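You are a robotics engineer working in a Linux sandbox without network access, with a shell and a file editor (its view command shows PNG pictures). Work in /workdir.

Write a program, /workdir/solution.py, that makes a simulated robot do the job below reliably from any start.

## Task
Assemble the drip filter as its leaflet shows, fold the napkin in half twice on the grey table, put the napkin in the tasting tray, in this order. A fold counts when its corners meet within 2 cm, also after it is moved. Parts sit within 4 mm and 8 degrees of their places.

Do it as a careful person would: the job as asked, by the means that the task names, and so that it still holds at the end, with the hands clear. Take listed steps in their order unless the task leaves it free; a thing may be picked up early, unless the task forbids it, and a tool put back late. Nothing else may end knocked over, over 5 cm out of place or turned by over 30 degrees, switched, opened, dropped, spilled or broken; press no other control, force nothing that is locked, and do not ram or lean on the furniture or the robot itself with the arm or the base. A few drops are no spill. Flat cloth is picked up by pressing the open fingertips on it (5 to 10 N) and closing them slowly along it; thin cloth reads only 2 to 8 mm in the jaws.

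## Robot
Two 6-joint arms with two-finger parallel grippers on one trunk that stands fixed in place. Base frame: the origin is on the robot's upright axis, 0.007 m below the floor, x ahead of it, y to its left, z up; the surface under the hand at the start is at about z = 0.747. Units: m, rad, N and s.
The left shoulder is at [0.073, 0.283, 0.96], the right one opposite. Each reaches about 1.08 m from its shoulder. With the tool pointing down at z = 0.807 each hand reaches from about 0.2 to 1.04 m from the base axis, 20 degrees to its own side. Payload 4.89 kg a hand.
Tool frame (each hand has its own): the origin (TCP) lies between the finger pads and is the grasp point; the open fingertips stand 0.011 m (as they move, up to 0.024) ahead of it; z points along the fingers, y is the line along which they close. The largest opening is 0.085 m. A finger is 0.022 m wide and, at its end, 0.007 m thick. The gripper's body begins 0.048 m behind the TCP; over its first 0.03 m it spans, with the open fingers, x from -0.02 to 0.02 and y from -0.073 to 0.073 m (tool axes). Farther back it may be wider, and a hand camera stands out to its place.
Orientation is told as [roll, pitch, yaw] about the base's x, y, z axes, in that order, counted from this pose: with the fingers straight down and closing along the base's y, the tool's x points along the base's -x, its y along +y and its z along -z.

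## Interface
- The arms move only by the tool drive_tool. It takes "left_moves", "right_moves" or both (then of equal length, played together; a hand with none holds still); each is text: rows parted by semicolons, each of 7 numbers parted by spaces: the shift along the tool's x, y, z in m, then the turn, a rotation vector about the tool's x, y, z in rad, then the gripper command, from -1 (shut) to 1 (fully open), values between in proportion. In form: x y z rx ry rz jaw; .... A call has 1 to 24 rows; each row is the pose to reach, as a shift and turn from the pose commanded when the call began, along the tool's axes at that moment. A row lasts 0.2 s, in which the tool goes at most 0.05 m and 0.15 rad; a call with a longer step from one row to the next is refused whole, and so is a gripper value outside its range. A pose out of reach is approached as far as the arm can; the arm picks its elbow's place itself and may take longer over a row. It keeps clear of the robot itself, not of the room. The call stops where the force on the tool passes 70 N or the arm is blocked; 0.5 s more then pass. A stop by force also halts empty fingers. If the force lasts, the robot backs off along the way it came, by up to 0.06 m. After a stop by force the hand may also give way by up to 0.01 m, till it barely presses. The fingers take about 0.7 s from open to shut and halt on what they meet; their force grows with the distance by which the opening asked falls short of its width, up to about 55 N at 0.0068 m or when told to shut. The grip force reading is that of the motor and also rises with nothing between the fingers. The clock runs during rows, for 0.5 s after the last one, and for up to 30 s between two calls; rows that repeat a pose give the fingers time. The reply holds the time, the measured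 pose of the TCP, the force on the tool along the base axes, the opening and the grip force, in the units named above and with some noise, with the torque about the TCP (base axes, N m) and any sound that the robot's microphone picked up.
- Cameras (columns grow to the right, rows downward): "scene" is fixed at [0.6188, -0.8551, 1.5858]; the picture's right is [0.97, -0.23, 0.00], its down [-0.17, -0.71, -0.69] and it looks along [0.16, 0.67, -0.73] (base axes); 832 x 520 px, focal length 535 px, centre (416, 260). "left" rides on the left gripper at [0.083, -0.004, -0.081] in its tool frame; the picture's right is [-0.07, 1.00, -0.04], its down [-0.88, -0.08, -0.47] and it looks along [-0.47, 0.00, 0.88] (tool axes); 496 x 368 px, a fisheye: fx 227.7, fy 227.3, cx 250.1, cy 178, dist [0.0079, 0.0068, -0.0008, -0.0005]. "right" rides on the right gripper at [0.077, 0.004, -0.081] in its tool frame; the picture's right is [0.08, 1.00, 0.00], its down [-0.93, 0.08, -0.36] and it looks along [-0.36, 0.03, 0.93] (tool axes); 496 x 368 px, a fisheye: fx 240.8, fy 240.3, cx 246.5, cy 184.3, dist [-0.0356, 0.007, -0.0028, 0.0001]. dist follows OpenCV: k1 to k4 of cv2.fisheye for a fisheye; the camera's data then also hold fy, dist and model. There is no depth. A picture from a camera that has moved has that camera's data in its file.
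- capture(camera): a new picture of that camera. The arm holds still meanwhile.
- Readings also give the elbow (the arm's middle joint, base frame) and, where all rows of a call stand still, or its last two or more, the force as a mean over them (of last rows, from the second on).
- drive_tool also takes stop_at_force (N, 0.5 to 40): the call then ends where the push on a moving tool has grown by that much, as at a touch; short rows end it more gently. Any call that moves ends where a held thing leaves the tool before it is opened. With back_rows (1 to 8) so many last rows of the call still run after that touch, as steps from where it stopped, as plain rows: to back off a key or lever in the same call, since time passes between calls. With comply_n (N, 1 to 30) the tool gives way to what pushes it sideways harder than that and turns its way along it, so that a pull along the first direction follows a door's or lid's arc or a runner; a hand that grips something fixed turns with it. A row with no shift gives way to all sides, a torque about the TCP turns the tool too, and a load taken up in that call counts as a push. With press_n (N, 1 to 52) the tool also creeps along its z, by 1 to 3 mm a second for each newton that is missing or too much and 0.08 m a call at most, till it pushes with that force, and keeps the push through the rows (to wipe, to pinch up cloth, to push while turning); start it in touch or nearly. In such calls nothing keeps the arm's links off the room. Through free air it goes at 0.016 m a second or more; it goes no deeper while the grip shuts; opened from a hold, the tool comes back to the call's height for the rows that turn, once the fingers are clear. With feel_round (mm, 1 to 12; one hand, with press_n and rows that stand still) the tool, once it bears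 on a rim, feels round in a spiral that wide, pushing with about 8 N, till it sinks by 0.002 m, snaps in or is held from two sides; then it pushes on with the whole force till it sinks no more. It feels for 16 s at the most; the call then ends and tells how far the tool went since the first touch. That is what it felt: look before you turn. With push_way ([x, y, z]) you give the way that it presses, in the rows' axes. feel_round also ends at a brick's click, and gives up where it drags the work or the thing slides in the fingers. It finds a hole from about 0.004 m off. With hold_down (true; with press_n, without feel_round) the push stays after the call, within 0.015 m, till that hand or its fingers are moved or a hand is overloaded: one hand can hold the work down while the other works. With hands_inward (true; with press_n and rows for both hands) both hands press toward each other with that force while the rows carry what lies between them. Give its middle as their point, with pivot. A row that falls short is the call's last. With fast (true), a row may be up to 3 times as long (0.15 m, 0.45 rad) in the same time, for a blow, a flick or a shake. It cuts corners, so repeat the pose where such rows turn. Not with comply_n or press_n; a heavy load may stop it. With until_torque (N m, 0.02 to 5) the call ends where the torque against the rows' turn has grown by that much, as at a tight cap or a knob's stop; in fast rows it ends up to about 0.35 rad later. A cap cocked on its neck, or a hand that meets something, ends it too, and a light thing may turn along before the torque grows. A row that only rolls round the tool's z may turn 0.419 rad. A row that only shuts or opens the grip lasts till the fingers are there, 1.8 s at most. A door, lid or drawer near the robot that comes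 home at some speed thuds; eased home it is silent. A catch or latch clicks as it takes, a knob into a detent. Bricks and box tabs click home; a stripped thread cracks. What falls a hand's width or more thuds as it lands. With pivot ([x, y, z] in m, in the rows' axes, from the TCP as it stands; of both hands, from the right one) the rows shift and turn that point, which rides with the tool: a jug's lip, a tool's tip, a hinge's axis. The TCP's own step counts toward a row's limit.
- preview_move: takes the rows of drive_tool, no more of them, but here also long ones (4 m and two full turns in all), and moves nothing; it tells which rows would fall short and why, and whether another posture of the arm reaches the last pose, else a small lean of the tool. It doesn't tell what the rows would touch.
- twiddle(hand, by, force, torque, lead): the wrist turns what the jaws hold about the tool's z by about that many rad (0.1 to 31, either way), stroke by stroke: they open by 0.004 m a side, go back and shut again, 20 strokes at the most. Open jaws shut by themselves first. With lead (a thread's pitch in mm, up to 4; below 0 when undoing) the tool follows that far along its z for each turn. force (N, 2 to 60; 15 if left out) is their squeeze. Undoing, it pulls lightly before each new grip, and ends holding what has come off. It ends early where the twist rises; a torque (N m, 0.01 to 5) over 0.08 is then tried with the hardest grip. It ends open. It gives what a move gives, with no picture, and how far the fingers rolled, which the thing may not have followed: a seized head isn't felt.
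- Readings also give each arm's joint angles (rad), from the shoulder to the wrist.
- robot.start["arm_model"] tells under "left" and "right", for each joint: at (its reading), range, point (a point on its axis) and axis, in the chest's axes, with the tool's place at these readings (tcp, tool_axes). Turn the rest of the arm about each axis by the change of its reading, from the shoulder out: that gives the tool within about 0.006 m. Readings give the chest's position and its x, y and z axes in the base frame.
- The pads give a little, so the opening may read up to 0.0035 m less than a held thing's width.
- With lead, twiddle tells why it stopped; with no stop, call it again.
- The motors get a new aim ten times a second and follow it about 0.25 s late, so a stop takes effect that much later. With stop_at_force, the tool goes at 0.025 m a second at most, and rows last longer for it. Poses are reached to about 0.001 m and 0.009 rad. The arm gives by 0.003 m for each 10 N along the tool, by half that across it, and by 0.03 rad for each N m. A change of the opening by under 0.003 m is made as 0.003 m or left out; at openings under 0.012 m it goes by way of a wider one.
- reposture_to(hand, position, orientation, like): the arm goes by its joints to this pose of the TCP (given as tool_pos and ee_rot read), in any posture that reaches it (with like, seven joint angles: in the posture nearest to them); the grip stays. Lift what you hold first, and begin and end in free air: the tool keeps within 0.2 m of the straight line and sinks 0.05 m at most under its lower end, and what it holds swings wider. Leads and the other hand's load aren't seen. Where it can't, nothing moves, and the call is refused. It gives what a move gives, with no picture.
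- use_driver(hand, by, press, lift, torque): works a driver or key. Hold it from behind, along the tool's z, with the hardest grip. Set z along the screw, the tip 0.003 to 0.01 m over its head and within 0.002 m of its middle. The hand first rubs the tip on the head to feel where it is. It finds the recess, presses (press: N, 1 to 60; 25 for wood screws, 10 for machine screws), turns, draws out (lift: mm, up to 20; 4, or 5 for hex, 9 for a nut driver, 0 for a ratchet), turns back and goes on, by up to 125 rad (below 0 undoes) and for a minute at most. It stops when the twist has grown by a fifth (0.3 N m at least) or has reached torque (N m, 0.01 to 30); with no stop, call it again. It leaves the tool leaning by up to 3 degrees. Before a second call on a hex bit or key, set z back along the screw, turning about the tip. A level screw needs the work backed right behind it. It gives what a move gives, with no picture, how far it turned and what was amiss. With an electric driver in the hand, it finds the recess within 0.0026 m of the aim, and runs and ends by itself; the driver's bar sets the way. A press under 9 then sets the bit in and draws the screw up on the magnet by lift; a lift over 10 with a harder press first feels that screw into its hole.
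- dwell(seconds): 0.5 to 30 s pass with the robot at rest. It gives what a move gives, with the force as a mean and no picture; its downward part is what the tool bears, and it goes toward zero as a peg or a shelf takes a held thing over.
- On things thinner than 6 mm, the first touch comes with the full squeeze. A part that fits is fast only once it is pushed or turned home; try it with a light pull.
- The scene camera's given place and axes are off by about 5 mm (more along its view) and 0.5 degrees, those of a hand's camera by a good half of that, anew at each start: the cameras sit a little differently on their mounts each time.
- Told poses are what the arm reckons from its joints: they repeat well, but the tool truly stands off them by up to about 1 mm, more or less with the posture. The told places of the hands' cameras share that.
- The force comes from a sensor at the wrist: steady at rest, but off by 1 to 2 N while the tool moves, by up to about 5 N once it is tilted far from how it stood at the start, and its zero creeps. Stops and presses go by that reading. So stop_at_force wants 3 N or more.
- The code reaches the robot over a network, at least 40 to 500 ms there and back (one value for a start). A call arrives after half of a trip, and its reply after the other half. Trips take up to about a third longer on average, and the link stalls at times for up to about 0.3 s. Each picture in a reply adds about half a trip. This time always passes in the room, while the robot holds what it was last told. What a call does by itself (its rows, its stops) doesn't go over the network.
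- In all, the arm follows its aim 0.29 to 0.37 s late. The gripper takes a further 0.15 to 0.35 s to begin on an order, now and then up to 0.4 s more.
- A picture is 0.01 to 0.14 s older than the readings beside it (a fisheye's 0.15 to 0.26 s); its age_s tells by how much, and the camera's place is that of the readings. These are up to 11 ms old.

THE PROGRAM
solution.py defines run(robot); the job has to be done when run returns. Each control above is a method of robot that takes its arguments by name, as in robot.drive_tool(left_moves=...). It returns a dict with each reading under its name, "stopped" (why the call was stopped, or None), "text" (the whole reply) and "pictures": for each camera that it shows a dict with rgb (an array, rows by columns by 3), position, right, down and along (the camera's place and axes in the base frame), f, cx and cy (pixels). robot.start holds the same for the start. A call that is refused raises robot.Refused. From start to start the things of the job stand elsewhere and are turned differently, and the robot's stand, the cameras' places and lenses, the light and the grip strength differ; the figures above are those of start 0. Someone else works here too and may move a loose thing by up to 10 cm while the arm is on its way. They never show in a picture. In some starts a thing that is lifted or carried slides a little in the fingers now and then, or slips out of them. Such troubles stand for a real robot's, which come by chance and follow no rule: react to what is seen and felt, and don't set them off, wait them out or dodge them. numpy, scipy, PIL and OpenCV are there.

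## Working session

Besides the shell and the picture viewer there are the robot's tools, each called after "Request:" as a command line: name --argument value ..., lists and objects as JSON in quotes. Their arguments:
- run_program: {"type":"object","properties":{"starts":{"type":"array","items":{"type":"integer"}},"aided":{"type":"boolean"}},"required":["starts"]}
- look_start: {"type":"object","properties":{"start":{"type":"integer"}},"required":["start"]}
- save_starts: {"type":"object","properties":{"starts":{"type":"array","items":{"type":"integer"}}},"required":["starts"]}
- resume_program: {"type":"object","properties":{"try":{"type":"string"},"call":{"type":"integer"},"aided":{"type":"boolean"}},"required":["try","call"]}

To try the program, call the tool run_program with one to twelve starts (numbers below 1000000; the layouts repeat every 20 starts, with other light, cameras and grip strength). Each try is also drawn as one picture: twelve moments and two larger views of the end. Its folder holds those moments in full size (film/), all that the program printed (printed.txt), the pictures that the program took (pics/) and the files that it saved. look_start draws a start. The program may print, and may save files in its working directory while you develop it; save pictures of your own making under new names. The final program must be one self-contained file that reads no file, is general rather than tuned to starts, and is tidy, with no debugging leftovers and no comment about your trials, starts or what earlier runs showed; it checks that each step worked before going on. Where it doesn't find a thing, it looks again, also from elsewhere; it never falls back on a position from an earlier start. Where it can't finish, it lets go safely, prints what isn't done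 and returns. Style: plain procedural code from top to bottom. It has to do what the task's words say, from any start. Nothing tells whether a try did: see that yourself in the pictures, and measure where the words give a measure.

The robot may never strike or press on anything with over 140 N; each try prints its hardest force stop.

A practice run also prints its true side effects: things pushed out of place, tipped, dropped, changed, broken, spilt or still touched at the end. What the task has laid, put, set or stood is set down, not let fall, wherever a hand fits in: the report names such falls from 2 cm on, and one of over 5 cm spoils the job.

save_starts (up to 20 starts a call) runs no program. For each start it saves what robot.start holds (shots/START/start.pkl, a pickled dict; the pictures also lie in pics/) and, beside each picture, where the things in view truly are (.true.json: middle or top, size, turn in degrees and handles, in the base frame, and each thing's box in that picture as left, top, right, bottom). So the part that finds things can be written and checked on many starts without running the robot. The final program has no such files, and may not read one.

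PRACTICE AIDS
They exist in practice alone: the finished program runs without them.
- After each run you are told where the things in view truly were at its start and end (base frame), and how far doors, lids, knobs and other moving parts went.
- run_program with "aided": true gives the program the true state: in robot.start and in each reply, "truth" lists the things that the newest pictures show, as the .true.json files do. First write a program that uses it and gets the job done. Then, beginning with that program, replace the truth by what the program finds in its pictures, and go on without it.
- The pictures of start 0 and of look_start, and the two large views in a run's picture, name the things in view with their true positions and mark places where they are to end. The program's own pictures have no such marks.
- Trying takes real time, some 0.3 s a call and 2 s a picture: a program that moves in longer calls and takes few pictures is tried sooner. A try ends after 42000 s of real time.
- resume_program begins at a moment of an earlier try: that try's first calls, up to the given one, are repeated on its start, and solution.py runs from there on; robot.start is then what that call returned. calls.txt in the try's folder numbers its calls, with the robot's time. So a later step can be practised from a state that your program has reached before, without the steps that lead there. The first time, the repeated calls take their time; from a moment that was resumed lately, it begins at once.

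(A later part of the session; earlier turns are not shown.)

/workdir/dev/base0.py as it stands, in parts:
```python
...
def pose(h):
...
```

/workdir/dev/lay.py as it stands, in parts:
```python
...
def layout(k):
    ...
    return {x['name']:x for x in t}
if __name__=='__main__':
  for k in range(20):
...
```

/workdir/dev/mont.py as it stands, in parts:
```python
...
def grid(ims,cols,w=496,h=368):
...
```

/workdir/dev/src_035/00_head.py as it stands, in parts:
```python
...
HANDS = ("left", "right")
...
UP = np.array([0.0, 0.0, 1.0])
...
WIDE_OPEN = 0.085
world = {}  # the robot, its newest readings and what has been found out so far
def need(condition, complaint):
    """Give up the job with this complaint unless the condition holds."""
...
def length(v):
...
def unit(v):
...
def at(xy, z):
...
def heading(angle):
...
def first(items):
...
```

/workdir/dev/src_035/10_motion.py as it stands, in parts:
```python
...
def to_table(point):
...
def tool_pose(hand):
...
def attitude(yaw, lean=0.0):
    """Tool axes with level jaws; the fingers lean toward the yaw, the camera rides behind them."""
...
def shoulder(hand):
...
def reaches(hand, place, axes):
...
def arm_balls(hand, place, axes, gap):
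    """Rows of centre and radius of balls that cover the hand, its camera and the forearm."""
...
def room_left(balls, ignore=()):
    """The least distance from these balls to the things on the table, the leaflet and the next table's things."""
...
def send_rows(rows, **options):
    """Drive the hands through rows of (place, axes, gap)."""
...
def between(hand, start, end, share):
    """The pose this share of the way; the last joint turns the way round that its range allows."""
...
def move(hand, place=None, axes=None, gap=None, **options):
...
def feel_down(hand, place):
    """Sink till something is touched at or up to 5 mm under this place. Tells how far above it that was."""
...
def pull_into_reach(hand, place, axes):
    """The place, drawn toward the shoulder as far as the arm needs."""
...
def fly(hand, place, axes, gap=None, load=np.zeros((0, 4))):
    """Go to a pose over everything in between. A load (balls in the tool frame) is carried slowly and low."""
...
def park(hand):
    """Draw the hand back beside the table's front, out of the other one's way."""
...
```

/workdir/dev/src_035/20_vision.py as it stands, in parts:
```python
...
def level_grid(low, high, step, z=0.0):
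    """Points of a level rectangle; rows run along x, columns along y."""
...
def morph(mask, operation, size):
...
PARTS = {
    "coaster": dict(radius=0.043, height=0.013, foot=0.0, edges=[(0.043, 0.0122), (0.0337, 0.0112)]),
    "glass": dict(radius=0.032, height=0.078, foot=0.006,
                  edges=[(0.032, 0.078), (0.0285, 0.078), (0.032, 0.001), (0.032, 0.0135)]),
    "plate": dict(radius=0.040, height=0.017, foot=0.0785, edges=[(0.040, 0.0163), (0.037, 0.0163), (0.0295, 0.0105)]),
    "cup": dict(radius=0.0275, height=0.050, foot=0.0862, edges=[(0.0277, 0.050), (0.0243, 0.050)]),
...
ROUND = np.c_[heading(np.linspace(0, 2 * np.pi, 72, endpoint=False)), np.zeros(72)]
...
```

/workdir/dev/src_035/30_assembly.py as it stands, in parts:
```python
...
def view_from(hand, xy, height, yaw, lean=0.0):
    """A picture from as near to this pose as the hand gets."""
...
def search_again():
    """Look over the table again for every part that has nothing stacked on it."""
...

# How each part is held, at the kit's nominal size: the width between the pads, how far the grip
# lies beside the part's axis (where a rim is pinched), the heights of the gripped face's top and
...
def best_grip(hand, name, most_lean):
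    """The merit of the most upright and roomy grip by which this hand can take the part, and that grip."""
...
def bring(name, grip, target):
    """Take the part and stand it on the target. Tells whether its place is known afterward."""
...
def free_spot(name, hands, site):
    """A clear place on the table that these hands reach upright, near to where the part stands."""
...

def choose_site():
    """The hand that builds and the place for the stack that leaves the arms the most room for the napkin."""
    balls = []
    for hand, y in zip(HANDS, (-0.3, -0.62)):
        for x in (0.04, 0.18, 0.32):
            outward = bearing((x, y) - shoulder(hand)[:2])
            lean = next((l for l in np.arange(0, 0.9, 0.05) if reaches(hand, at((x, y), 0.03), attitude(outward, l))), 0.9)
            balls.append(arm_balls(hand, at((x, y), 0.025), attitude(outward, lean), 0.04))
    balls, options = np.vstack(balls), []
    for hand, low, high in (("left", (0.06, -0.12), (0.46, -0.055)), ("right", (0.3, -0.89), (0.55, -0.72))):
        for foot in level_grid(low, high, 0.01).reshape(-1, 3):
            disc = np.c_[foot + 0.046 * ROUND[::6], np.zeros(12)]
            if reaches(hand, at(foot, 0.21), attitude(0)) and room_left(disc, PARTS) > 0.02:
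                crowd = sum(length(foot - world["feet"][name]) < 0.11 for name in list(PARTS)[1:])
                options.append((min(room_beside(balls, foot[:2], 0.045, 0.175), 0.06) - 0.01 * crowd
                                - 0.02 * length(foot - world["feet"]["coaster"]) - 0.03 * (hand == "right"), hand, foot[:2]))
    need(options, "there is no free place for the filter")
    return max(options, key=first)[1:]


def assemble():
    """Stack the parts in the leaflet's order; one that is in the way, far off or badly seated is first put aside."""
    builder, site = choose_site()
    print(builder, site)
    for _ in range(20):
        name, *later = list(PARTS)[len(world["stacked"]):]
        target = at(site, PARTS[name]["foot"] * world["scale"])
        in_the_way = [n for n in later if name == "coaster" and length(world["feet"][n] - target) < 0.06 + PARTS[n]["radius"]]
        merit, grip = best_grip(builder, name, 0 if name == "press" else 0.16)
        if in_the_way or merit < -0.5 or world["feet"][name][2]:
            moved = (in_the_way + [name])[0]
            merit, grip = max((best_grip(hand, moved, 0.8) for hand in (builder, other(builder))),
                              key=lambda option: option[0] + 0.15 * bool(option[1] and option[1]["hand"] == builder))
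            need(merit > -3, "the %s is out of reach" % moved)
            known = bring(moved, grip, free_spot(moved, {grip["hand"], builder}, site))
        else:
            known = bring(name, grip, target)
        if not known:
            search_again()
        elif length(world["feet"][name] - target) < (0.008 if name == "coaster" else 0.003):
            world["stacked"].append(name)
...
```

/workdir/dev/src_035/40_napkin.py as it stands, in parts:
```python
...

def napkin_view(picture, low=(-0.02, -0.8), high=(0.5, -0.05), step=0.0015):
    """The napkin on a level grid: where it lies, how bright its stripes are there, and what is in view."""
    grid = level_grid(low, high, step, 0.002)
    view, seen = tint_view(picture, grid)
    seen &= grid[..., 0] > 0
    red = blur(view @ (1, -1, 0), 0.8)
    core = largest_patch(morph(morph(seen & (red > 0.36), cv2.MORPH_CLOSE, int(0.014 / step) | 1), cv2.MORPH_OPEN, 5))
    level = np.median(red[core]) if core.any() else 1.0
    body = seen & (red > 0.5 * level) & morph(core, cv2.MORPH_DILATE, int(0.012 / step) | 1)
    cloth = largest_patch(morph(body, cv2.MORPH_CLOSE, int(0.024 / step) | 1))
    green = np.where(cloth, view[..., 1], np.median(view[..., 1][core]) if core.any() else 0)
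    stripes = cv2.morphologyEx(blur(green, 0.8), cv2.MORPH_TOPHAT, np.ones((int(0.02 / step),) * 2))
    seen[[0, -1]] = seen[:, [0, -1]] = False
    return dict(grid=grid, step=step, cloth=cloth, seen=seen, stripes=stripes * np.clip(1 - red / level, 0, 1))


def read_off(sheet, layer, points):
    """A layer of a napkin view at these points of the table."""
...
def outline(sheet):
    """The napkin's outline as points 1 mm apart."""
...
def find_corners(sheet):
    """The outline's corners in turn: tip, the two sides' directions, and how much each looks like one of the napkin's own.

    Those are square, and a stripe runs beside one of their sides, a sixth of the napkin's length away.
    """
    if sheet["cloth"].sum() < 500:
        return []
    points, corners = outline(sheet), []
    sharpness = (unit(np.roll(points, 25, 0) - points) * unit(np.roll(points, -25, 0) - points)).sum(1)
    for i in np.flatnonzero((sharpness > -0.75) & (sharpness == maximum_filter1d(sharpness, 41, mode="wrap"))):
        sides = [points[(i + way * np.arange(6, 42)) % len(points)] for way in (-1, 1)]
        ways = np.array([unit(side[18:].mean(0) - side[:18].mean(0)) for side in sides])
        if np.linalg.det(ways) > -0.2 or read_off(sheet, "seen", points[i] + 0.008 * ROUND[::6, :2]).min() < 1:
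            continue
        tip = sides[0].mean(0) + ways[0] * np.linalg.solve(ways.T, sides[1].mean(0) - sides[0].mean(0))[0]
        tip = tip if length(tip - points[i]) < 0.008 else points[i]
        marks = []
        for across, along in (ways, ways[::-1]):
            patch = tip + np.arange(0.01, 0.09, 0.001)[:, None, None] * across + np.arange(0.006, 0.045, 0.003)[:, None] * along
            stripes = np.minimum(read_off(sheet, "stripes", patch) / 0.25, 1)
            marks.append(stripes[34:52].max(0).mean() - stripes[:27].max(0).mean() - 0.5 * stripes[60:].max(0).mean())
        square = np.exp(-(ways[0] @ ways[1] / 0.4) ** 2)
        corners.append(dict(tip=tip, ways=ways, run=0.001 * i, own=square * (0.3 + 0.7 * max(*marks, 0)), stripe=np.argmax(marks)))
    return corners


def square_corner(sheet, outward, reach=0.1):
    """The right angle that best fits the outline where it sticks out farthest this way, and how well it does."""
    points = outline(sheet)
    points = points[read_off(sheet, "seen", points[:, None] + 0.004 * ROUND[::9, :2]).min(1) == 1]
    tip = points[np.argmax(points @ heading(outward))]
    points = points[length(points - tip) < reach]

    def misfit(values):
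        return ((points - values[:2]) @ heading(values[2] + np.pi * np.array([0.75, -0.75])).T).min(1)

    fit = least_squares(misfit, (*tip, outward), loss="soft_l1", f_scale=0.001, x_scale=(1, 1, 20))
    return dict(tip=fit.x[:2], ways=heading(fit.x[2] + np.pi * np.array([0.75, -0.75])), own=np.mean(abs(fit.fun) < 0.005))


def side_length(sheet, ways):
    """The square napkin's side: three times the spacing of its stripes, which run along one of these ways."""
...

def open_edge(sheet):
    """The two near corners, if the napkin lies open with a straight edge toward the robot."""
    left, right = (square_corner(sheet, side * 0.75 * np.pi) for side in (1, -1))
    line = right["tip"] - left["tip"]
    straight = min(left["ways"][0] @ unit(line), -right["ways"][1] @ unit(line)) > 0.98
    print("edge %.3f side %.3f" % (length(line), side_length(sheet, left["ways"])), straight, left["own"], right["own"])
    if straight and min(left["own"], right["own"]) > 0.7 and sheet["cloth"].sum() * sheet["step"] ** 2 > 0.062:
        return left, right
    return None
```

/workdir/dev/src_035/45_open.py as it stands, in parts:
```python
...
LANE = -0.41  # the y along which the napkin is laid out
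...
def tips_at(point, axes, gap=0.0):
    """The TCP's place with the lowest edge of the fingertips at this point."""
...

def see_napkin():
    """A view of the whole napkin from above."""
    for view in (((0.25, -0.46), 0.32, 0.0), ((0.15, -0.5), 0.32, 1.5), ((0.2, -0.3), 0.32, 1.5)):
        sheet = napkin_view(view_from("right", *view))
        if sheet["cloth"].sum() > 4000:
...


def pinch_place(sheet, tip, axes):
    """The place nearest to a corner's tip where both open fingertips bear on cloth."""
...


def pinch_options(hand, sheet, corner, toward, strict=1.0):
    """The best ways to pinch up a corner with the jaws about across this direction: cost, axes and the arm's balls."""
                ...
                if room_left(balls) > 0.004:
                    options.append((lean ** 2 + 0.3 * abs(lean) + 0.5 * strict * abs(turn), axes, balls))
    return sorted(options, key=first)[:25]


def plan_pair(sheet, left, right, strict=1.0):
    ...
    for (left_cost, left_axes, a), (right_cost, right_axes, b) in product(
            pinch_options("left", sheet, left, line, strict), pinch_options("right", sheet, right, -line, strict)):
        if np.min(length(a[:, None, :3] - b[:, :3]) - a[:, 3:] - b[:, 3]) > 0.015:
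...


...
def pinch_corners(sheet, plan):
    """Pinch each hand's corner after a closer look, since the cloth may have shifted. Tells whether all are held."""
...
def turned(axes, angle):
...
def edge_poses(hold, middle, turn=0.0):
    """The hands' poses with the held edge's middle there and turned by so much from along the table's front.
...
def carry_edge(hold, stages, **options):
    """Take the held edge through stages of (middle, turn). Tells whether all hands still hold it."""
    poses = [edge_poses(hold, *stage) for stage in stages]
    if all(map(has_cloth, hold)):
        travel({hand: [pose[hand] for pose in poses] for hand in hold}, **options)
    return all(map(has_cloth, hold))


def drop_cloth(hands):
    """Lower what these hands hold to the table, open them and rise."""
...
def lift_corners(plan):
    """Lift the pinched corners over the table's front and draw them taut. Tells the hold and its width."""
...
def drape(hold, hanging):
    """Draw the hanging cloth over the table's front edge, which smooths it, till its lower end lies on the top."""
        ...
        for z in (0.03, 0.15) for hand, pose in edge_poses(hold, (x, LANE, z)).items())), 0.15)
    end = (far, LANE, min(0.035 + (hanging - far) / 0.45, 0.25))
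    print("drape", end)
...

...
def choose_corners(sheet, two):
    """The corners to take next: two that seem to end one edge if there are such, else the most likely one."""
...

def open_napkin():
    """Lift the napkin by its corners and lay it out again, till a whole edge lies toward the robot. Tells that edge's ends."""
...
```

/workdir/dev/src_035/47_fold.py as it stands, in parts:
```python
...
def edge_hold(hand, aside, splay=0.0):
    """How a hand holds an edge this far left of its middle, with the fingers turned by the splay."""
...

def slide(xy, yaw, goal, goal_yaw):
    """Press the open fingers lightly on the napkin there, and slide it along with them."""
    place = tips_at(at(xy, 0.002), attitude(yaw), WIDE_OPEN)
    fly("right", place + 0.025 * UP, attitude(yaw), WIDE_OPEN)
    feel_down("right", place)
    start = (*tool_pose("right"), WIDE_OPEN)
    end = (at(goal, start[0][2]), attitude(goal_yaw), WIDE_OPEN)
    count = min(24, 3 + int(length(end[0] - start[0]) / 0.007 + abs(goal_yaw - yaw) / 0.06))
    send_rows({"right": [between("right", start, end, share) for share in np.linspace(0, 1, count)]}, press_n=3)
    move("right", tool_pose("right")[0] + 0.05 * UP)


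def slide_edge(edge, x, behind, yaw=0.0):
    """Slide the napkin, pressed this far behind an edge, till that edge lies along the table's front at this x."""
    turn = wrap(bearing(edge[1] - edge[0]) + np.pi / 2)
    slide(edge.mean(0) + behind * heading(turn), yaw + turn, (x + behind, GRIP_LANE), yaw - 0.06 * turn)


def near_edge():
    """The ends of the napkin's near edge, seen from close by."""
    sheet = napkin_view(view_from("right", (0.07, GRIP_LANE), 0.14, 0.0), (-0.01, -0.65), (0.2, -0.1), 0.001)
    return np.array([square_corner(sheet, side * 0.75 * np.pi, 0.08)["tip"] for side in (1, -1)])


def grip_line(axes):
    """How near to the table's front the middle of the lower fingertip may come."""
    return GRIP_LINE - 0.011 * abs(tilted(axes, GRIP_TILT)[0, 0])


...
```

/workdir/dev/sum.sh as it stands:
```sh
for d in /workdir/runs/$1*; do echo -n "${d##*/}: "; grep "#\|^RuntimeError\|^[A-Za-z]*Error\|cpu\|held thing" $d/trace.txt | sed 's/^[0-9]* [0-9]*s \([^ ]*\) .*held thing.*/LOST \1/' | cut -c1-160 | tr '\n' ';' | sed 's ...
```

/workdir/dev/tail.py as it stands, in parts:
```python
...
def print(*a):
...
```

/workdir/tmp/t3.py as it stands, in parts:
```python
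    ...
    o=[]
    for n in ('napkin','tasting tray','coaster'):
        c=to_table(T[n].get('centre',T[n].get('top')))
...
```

```bash
cd /workdir && cat > tmp/site.py <<'E'
exec(open('/workdir/dev/lay.py').read().split("if __name__")[0])
def far_for(hold,hanging=.34):
    return next((x for x in np.arange(min(hanging, 0.36), 0.15, -0.01) if all(
        pose[1][:, 2] @ hold[hand][1][:, 2] > 0.85 and room_left(arm_balls(hand, *pose[:2], 0.03)) > 0.01
        for z in (0.03, 0.15) for hand, pose in edge_poses(hold, np.array((x, LANE, z))).items())), 0.15)
for k in range(20):
    T=layout(k); world['leaflet']=(np.array([0.42, 0.0]), np.array([1.0, 0.0]))
    hold=dict(right=edge_hold("right", -.145), left=edge_hold("left", .145))
    xs=[x for x in np.arange(.06,.35,.01) if reaches('left',np.array([x,-.065,.21]),attitude(0))]
    s='%2d L%s R%s xmax %.2f free %.2f |'%(k,np.round(shoulder('left')[:2],2),np.round(shoulder('right')[:2],2),xs[-1],far_for(hold))
    for x in (.06,.1,.14,.18,.22,.26,.3,.34):
        if x>xs[-1]+.005: s+='   -  '; continue
        world['things']={'s':(np.array([x,-.065]),.04,.17)}
        s+=' %.2f '%far_for(hold)
    world['things']={'s':(np.array([xs[-1],-.065]),.04,.17)}
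    print(s,'| %.2f'%far_for(hold), 'tray',np.round(to_table(T['tasting tray'].get('centre',T['tasting tray'].get('top')))[:2],2),'nap',np.round(to_table(T['napkin']['centre'])[:2],2))
E
python3 tmp/site.py; bash dev/sum.sh 015 | cut -c1-700;  bash dev/sum.sh 016 | cut -c1-700
```

```text
 0 L[-0.43  0.12] R[-0.6 -0.7] xmax 0.34 free 0.34 | 0.34  0.34  0.34  0.34  0.34  0.34  0.34  0.34  | 0.34 tray [ 0.2  -0.81] nap [ 0.21 -0.5 ]
 1 L[-0.6   0.16] R[-0.47 -0.67] xmax 0.25 free 0.33 | 0.33  0.32  0.31  0.31  0.31    -     -     -   | 0.33 tray [ 0.25 -0.81] nap [ 0.23 -0.53]
 2 L[-0.51  0.17] R[-0.63 -0.66] xmax 0.33 free 0.34 | 0.34  0.34  0.34  0.34  0.34  0.34  0.34    -   | 0.34 tray [ 0.23 -0.8 ] nap [ 0.24 -0.49]
 3 L[-0.54  0.18] R[-0.57 -0.66] xmax 0.30 free 0.34 | 0.34  0.34  0.34  0.34  0.34  0.34  0.34    -   | 0.34 tray [ 0.16 -0.81] nap [ 0.19 -0.51]
 4 L[-0.62  0.14] R[-0.48 -0.69] xmax 0.24 free 0.32 | 0.32  0.30  0.30  0.30  0.31    -     -     -   | 0.32 tray [ 0.14 -0.81] nap [ 0.24 -0.51]
 5 L[-0.44  0.03] R[-0.59 -0.79] xmax 0.34 free 0.34 | 0.34  0.34  0.34  0.34  0.34  0.34  0.34  0.34  | 0.34 tray [ 0.23 -0.81] nap [ 0.29 -0.52]
 6 L[-0.43  0.06] R[-0.58 -0.76] xmax 0.34 free 0.34 | 0.34  0.34  0.34  0.34  0.34  0.34  0.34  0.34  | 0.34 tray [ 0.2  -0.82] nap [ 0.22 -0.53]
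 7 L[-0.58  0.06] R[-0.44 -0.77] xmax 0.28 free 0.34 | 0.34  0.34  0.34  0.34  0.34  0.34    -     -   | 0.34 tray [ 0.17 -0.8 ] nap [ 0.22 -0.5 ]
 8 L[-0.54  0.13] R[-0.49 -0.71] xmax 0.32 free 0.34 | 0.34  0.34  0.34  0.34  0.34  0.34  0.34    -   | 0.34 tray [ 0.2  -0.81] nap [ 0.28 -0.5 ]
 9 L[-0.64  0.11] R[-0.45 -0.71] xmax 0.22 free 0.31 | 0.31  0.29  0.29  0.29  0.31    -     -     -   | 0.31 tray [ 0.2  -0.81] nap [ 0.25 -0.49]
10 L[-0.52  0.09] R[-0.49 -0.75] xmax 0.34 free 0.34 | 0.34  0.34  0.34  0.34  0.34  0.34  0.34  0.34  | 0.34 tray [ 0.2  -0.81] nap [ 0.26 -0.49]
11 L[-0.44  0.17] R[-0.6  -0.66] xmax 0.34 free 0.34 | 0.34  0.34  0.34  0.34  0.34  0.34  0.34  0.34  | 0.34 tray [ 0.19 -0.82] nap [ 0.18 -0.54]
12 L[-0.49  0.06] R[-0.58 -0.78] xmax 0.34 free 0.34 | 0.34  0.34  0.34  0.34  0.34  0.34  0.34  0.34  | 0.34 tray [ 0.2  -0.81] nap [ 0.24 -0.48]
13 L[-0.49  0.12] R[-0.6  -0.71] xmax 0.34 free 0.34 | 0.34  0.34  0.34  0.34  0.34  0.34  0.34  0.34  | 0.34 tray [ 0.18 -0.81] nap [ 0.21 -0.48]
14 L[-0.65  0.12] R[-0.43 -0.7 ] xmax 0.21 free 0.29 | 0.29  0.28  0.28  0.28    -     -     -     -   | 0.29 tray [ 0.18 -0.81] nap [ 0.25 -0.48]
15 L[-0.58  0.21] R[-0.5  -0.63] xmax 0.25 free 0.32 | 0.32  0.31  0.30  0.30  0.30    -     -     -   | 0.32 tray [ 0.23 -0.81] nap [ 0.23 -0.51]
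16 L[-0.63  0.13] R[-0.43 -0.69] xmax 0.22 free 0.31 | 0.31  0.29  0.29  0.29  0.31    -     -     -   | 0.31 tray [ 0.22 -0.81] nap [ 0.29 -0.52]
17 L[-0.55  0.08] R[-0.47 -0.76] xmax 0.32 free 0.34 | 0.34  0.34  0.34  0.34  0.34  0.34  0.34    -   | 0.34 tray [ 0.14 -0.8 ] nap [ 0.21 -0.5 ]
18 L[-0.57  0.15] R[-0.52 -0.68] xmax 0.27 free 0.34 | 0.34  0.34  0.34  0.34  0.34  0.34    -     -   | 0.34 tray [ 0.19 -0.81] nap [ 0.23 -0.49]
19 L[-0.51  0.1 ] R[-0.57 -0.74] xmax 0.34 free 0.34 | 0.34  0.34  0.34  0.34  0.34  0.34  0.34  0.34  | 0.34 tray [ 0.19 -0.82] nap [ 0.21 -0.48]
015_start20:  left [ 0.39 -0.12]; glass seen [0.0008 0.0002 0. ] 0.37; glass grip high -0.0007 lean -0.00; gap -0.0004 0.38; glass high -0.0023; glass seen [-0.0024 0.002 0. ] 0.33; coaster seen [ 0.0012 -0.0013 0. ] 0.83; coaster grip high -0.0017 lean 0.00; gap -0.0003 0.83; coaster high 0.0000; coaster seen [-0.0006 0.0006 0. ] 0.85; glass seen [-0.0008 0.0005 0. ] 0.30; glass grip high -0.0009 lean 0.00; gap -0.0004 0.40; slide -0.0010 ['0.59']; glass high -0.0006; glass seen [-0.0009 -0. 0. ] 0.43; plate seen [ 0.0003 -0.0005 0. ] 0.76; plate grip high 0.0002 lean 0.00; gap -0.0006 0.48; slide 0.0085 ['0.35', '0.17']; plate high -0.0051; plate seen [0.0007 0.0001 0. ] 0.72; cup seen [ 0
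015_start21:  left [ 0.25 -0.06]; glass seen [0.0003 0.0001 0. ] 0.45; glass grip high -0.0003 lean -0.00; gap -0.0003 0.35; glass high -0.0023; glass seen [-0.001 0.0014 0. ] 0.36; coaster seen [-0.0011 0.0004 0. ] 0.91; coaster grip high -0.0011 lean -0.00; gap -0.0008 0.87; coaster high 0.0000; coaster seen [-0.0015 -0.0009 0. ] 0.87; coaster seen [ 0.0021 -0.0006 0. ] 0.91; coaster grip high -0.0006 lean 0.00; gap -0.0008 0.88; coaster high -0.0002; coaster seen [0.0007 0.0003 0. ] 0.85; glass seen [-0.0002 -0.0002 0. ] 0.31; glass grip high 0.0003 lean 0.00; gap -0.0003 0.34; slide -0.0000 ['0.63']; glass high -0.0025; glass seen [ 0.0027 -0.0003 0. ] 0.50; plate seen [0.0001 0.0004 0. 
015_start24:  right [ 0.38 -0.78]; coaster seen [-0.0001 0.0006 0. ] 0.88; coaster grip high -0.0012 lean 0.00; gap -0.0007 0.86; coaster high -0.0002; coaster seen [-0.0003 0.0007 0. ] 0.88; glass seen [-0.0006 -0.0005 0. ] 0.24; glass grip high -0.0003 lean 0.48; gap -0.0008 0.31; glass high -0.0018; glass seen [-0.0015 -0.0013 0. ] 0.48; glass seen [0.001 0.0002 0. ] 0.48; glass grip high -0.0003 lean 0.00; gap -0.0008 0.46; slide -0.0000 ['0.52']; glass high -0.0025; glass seen [-0.0022 -0.0018 0. ] 0.53; plate seen [0.0003 0.0008 0. ] 0.69; plate grip high 0.0001 lean 0.00; gap -0.0005 0.50; slide 0.0095 ['0.40', '0.21']; plate high -0.0047; plate seen [-0.0012 -0.0014 0. ] 0.80; cup se
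015_start29:  right [ 0.42 -0.75]; coaster seen [ 0.0007 -0.0001 0. ] 0.86; coaster grip high -0.0010 lean 0.00; gap -0.0013 0.77; coaster high -0.0001; coaster seen [-0.0008 0.0008 0. ] 0.80; glass seen [ 0.0002 -0.0005 0. ] 0.35; glass grip high 0.0006 lean 0.00; gap -0.0017 0.43; slide 0.0110 ['0.53']; glass high -0.0051; glass seen [-0.0017 -0.0003 0. ] 0.47; plate seen [-0.0001 0.0003 0. ] 0.73; plate grip high 0.0007 lean 0.00; gap -0.0008 0.81; slide -0.0005 ['0.39', '0.20']; plate high -0.0008; plate seen [-0.0007 0.0003 0. ] 0.75; cup seen [0.0006 0.0001 0. ] 0.80; cup grip high 0.0005 lean 0.56; gap -0.0005 0.20; cup high -0.0030; cup seen [-0.0108 -0.0076 0. ] 0.80; cup seen [-0.0
015_start31:  left [ 0.39 -0.11]; press seen [0.0005 0.0004 0. ] 0.78; press grip high 0.0003 lean -0.00; gap -0.0014 0.35; press high 0.0001; press seen [ 0. -0.0006 0. ] 0.70; coaster seen [0.0007 0.0002 0. ] 0.93; coaster grip high 0.0002 lean 0.00; gap -0.0014 0.90; coaster high 0.0001; coaster seen [-0.0009 0.0004 0. ] 0.92; glass seen [ 0.0012 -0.0003 0. ] 0.32; glass grip high 0.0002 lean 0.48; gap -0.0005 0.32; glass high -0.0010; glass seen [-0.0024 0.0007 0. ] 0.44; glass seen [ 0.0002 -0.0001 0. ] 0.54; glass grip high 0.0000 lean 0.00; gap -0.0005 0.46;LOST fly<bring:glass<assemble; glass seen [-0.0024 0.0171 0. ] 0.11;RuntimeError: not to be seen standing on the table: glass;cpu
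015_start35:  left [ 0.25 -0.06]; coaster seen [0.0008 0.0007 0. ] 0.88; coaster grip high -0.0009 lean -0.00; gap -0.0004 0.85; coaster high 0.0001; coaster seen [-0.001 0.0005 0. ] 0.85; coaster seen [ 0.0001 -0.0009 0. ] 0.92; coaster grip high -0.0008 lean 0.00; gap -0.0004 0.90; coaster high 0.0001; coaster seen [-0. -0.0005 0. ] 0.90; glass seen [ 0.0002 -0.0083 0. ] 0.26; glass grip high 0.0001 lean 0.24; gap -0.0013 0.25; glass high -0.0025; glass seen [-0.0023 0.0007 0. ] 0.38; glass seen [0.0001 0.0003 0. ] 0.36; glass grip high -0.0000 lean 0.00; gap -0.0015 0.40; slide -0.0010 ['0.61']; glass high -0.0010; glass seen [-0.0014 0.0003 0. ] 0.45; plate seen [-0.0001 0.0001 0. ] 0.73
016_start24:  right [ 0.38 -0.78]; coaster seen 1.3 0.89; put 0.3; coaster seen 0.7 0.87; glass seen 17.0 0.05; coaster seen 10.1 0.10; coaster seen 11.1 0.11; coaster seen 9.6 0.10; coaster seen 10.2 0.11; coaster seen 7.7 0.29; coaster seen 9.6 0.12; coaster seen 16.2 0.08; coaster seen 11.8 0.08; coaster seen 13.2 0.30; coaster seen 13.6 0.19; coaster seen 10.2 0.18; coaster seen 10.6 0.28; coaster seen 10.8 0.31; coaster seen 10.2 0.31; coaster seen 12.2 0.11; coaster seen 11.1 0.14; coaster seen 7.4 0.14; coaster seen 7.8 0.17;RuntimeError: the coaster won't go into its place;cpu 186;
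016_start29:  right [ 0.42 -0.75]; coaster seen 0.8 0.86;LOST fly<bring:coaster<assemble; coaster seen 17.1 0.02; coaster seen 0.7 0.85; put 0.0; coaster seen 0.7 0.82; glass seen 0.6 0.36; HIGH 0.2; glass seen 0.6 0.46; plate seen 0.2 0.72;LOST fly<bring:plate<assemble; plate seen 14.7 0.03; plate seen 0.3 0.73; HIGH -1.1; plate seen 0.5 0.76; cup seen 0.3 0.79; put 13.0; cup seen 18.3 0.57; cup seen 1.0 0.74; HIGH -0.8; cup seen 1.3 0.72; press seen 0.4 0.78; put 0.1; press seen 0.3 0.76; press seen 0.6 0.70; HIGH -0.8; press seen 0.9 0.70; lid seen 0.6 0.85; HIGH -0.6; lid seen 1.6 0.65;cpu 31;
016_start31:  left [ 0.39 -0.11]; press seen 0.4 0.78; put -0.2; press seen 0.6 0.71; coaster seen 0.7 0.94;LOST fly<bring:coaster<assemble; coaster seen 7.7 0.92; glass seen 2.5 0.32; put -0.1; glass seen 0.6 0.46; glass seen 0.4 0.54; HIGH 0.2; glass seen 0.4 0.48; plate seen 0.4 0.80; HIGH -0.8; plate seen 1.8 0.65; cup seen 1.0 0.79; HIGH -0.7; cup seen 0.8 0.73; press seen 0.4 0.70; HIGH -0.7; press seen 0.5 0.65; lid seen 0.9 0.76; HIGH -1.0; lid seen 0.8 0.66;cpu 16;
```

```bash
cd /workdir && python3 - <<'E'
import re
def sub(path, old, new):
    s=open(path).read(); assert s.count(old)==1,(path,old[:40],s.count(old)); open(path,'w').write(s.replace(old,new))
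def cut(path, start, end, new):
    s=open(path).read(); i=s.index(start); j=s.index(end,i) if end else len(s); open(path,'w').write(s[:i]+new+s[j:])
A='src/30_assembly.py'
cut(A,'def choose_site():',None,'''def choose_site():
    """A place for the stack at the table's left side, which leaves the arms room for the napkin."""
    options = []
    for foot in level_grid((0.12, -0.075), (0.3, -0.06), 0.01).reshape(-1, 3):
        disc = np.c_[foot + 0.046 * ROUND[::6], np.zeros(12)]
        if reaches(BUILDER, foot + (0.005, 0, 0.21), attitude(0)) and room_left(disc, PARTS) > 0.02:
            crowd = sum(length(foot - world["feet"][name]) < limit for name in list(PARTS)[1:] for limit in (0.1, 0.12))
            options.append((foot[0] - 0.05 * crowd, foot[:2]))
    need(options, "there is no free place for the filter")
    return max(options, key=first)[1]


def put_aside(name, site):
    """Stand the part where the building hand can take it upright. Tells whether its place is known afterward."""
    merit, grip = max((best_grip(hand, name, 0.8) for hand in HANDS),
                      key=lambda option: option[0] + 0.15 * bool(option[1] and option[1]["hand"] == BUILDER))
    need(merit > -3, "the %s is out of reach" % name)
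    return bring(name, grip, free_spot(name, {grip["hand"], BUILDER}, site))


def stack(name, site):
    """Put the part onto the stack; if it is far off or badly seated, or another is in its way, that is first put aside."""
    target = at(site, PARTS[name]["foot"] * world["scale"])
    for _ in range(10):
        if length(world["feet"][name] - target) < (0.008 if name == "coaster" else 0.003):
            world["stacked"].append(name)
            return
        in_the_way = [n for n in list(PARTS)[1:] if name == "coaster" and length(world["feet"][n] - target) < 0.06 + PARTS[n]["radius"]]
        merit, grip = best_grip(BUILDER, name, 0 if name == "press" else 0.16)
        if in_the_way or merit < -0.5 or world["feet"][name][2]:
            known = put_aside((in_the_way + [name])[0], site)
        else:
            known = bring(name, grip, target)
        if not known:
            search_again()
            if name != "coaster" and not world["stacked"]:
                return
    need(False, "the %s won't go into its place" % name)


def assemble():
    """Stack the parts in the leaflet's order, each centred on the one that bears it."""
    site = choose_site()
    print(site)
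    for _ in range(20):
        name = list(PARTS)[len(world["stacked"])]
        stack(name, site)
        if len(world["stacked"]) == len(PARTS):
            return
        if name in world["stacked"]:
            site = site + (world["feet"][name][:2] - site) * {"glass": 0.5, "press": 0}.get(name, 1)
    need(False, "the glass won't go into its place")
''')
sub(A,'# How each part is held,','BUILDER = "left"\n\n# How each part is held,')

N='src/40_napkin.py'
sub(N,'low=(-0.02, -0.8)','low=(-0.02, -0.94)')
sub(N,'''    body = seen & (red > 0.5 * level) & morph(''','''    body = seen & (red > np.where(tray_margin(grid[..., :2]) > -0.02, 0.37, 0.5 * level)) & morph(''')
sub(N,'def napkin_view(','''def tray_margin(points):
    """How far inside the tray's outline these points lie."""
    middle, yaw, size = world["tray"]
    return size / 2 - abs((points - middle) @ heading(yaw + np.array([0, np.pi / 2])).T).max(-1)


def napkin_view(''')
sub(N,'''    return dict(grid=grid, step=step, cloth=cloth, seen=seen, stripes''','''    return dict(grid=grid, step=step, cloth=cloth, area=cloth.sum() * step ** 2, seen=seen,
                stripes''')
sub(N,'''    if sheet["cloth"].sum() < 500:
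        return []
''','')
sub(N,'''    points = outline(sheet)
    points = points[read_off(sheet, "seen", points[:, None] + 0.004 * ROUND[::9, :2]).min(1) == 1]
''','''    points = outline(sheet)
    clear = read_off(sheet, "seen", points[:, None] + 0.004 * ROUND[::9, :2]).min(1)
    points = points[clear == clear.max()]
''')
cut(N,'def open_edge(sheet):',None,'''def near_edge(left_sheet, right_sheet, width=None):
    """The ends of the napkin's near edge, each from its own view, if that edge is straight and about this wide."""
    if min(left_sheet["area"], right_sheet["area"]) < 0.004:
        return None
    left, right = square_corner(left_sheet, 0.75 * np.pi), square_corner(right_sheet, -0.75 * np.pi)
    line = right["tip"] - left["tip"]
    straight = min(left["ways"][0] @ unit(line), -right["ways"][1] @ unit(line))
    width = width or side_length(left_sheet, left["ways"])
    print("edge %.3f of %.3f straight %.3f own %.2f %.2f" % (length(line), width, straight, left["own"], right["own"]), left["tip"], right["tip"])
    if straight > 0.98 and min(left["own"], right["own"]) > 0.7 and abs(length(line) - width) < 0.02:
        return np.array([left["tip"], right["tip"]])
    return None


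def rectangle(sheet, width, depth):
    """The corners near left, near right, far right and far left, if the napkin is a rectangle of about this size."""
    corners = np.array([square_corner(sheet, angle * np.pi)["tip"] for angle in (0.75, -0.75, -0.25, 0.25)])
    sides = length(corners - np.roll(corners, -1, 0))
    print("sides", sides, "of %.3f %.3f area %.2f" % (width, depth, sheet["area"] / (width * depth)))
    if abs(sides - (width, depth, width, depth)).max() < 0.022 and abs(sheet["area"] / (width * depth) - 1) < 0.2:
        return corners
    return None

''')
sub(N,'def square_corner(sheet, outward, reach=0.1):','def square_corner(sheet, outward):')
sub(N,'tip) < reach]','tip) < 0.09]')

O='src/45_open.py'
cut(O,'def see_napkin():','def pinch_place','''def slide(xy, yaw, goal, goal_yaw):
    """Press the open fingers lightly on the napkin there, and slide it along with them."""
    place = pull_into_reach("right", tips_at(at(xy, 0.002), attitude(yaw), WIDE_OPEN), attitude(yaw))
    park("left")
    fly("right", place + 0.025 * UP, attitude(yaw), WIDE_OPEN)
    feel_down("right", place)
    start = (*tool_pose("right"), WIDE_OPEN)
    end = (at(goal, start[0][2]) + turned(at(place[:2] - xy, 0), goal_yaw - yaw), attitude(goal_yaw), WIDE_OPEN)
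    count = min(24, 3 + int(length(end[0] - start[0]) / 0.007 + abs(goal_yaw - yaw) / 0.06))
    send_rows({"right": [between("right", start, end, share) for share in np.linspace(0, 1, count)]}, press_n=3)
    move("right", tool_pose("right")[0] + 0.05 * UP)


def see_napkin():
    """A view of the whole napkin from above; if an edge of it hangs over the table's front, it is slid in first."""
    for view in [((0.25, -0.46), 0.32, 0.0)] * 2 + [((0.15, -0.5), 0.32, 1.5), ((0.2, -0.3), 0.32, 1.5)]:
        sheet = napkin_view(view_from("right", *view))
        brink = sheet["grid"][sheet["cloth"] & (sheet["grid"][..., 0] < 0.004)]
        if len(brink) * sheet["step"] ** 2 > 0.00025:
            print("slide in")
            slide((0.04, np.median(brink[:, 1])), 0.0, (0.09, np.median(brink[:, 1])), 0.0)
        elif sheet["area"] > 0.009:
            break
    need(sheet["area"] > 0.004, "the napkin isn't to be seen")
    return sheet


''')
s=open(O).read().replace(', strict=1.0','').replace(', strict)',')').replace(' * strict',''); open(O,'w').write(s)
sub(O,'''    """Take the held edge through stages of (middle, turn). Tells whether all hands still hold it."""
    poses = [edge_poses(hold, *stage) for stage in stages]
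    if all(map(has_cloth, hold)):
''','''    """Take the edge through stages of (middle, turn) if any hand has it. Tells whether all hands still hold it."""
    poses = [edge_poses(hold, *stage) for stage in stages]
    if any(map(has_cloth, hold)):
''')
sub(O,'(hanging - far) / 0.45','(hanging - far) / 0.55')
cut(O,'def open_napkin():',None,'''def lay_out(sheet):
    """Lift the napkin by one or two corners and lay it down again, more open than it was."""
    plan = choose_corners(sheet, sheet["area"] < 0.062 or near_edge(sheet, sheet, 0.27) is None)
    print("area %.3f" % sheet["area"], [(h, c["tip"], round(c["own"], 2)) for h, (c, _) in plan.items()])
    if pinch_corners(sheet, plan):
        hold, width = lift_corners(plan)
        drape(hold, np.hypot(0.31, max(0.28 - width, 0)))
    drop_cloth([hand for hand in plan if world["jaws"][hand] < 0.05])

''')
E
echo ok
```

```text
ok
```

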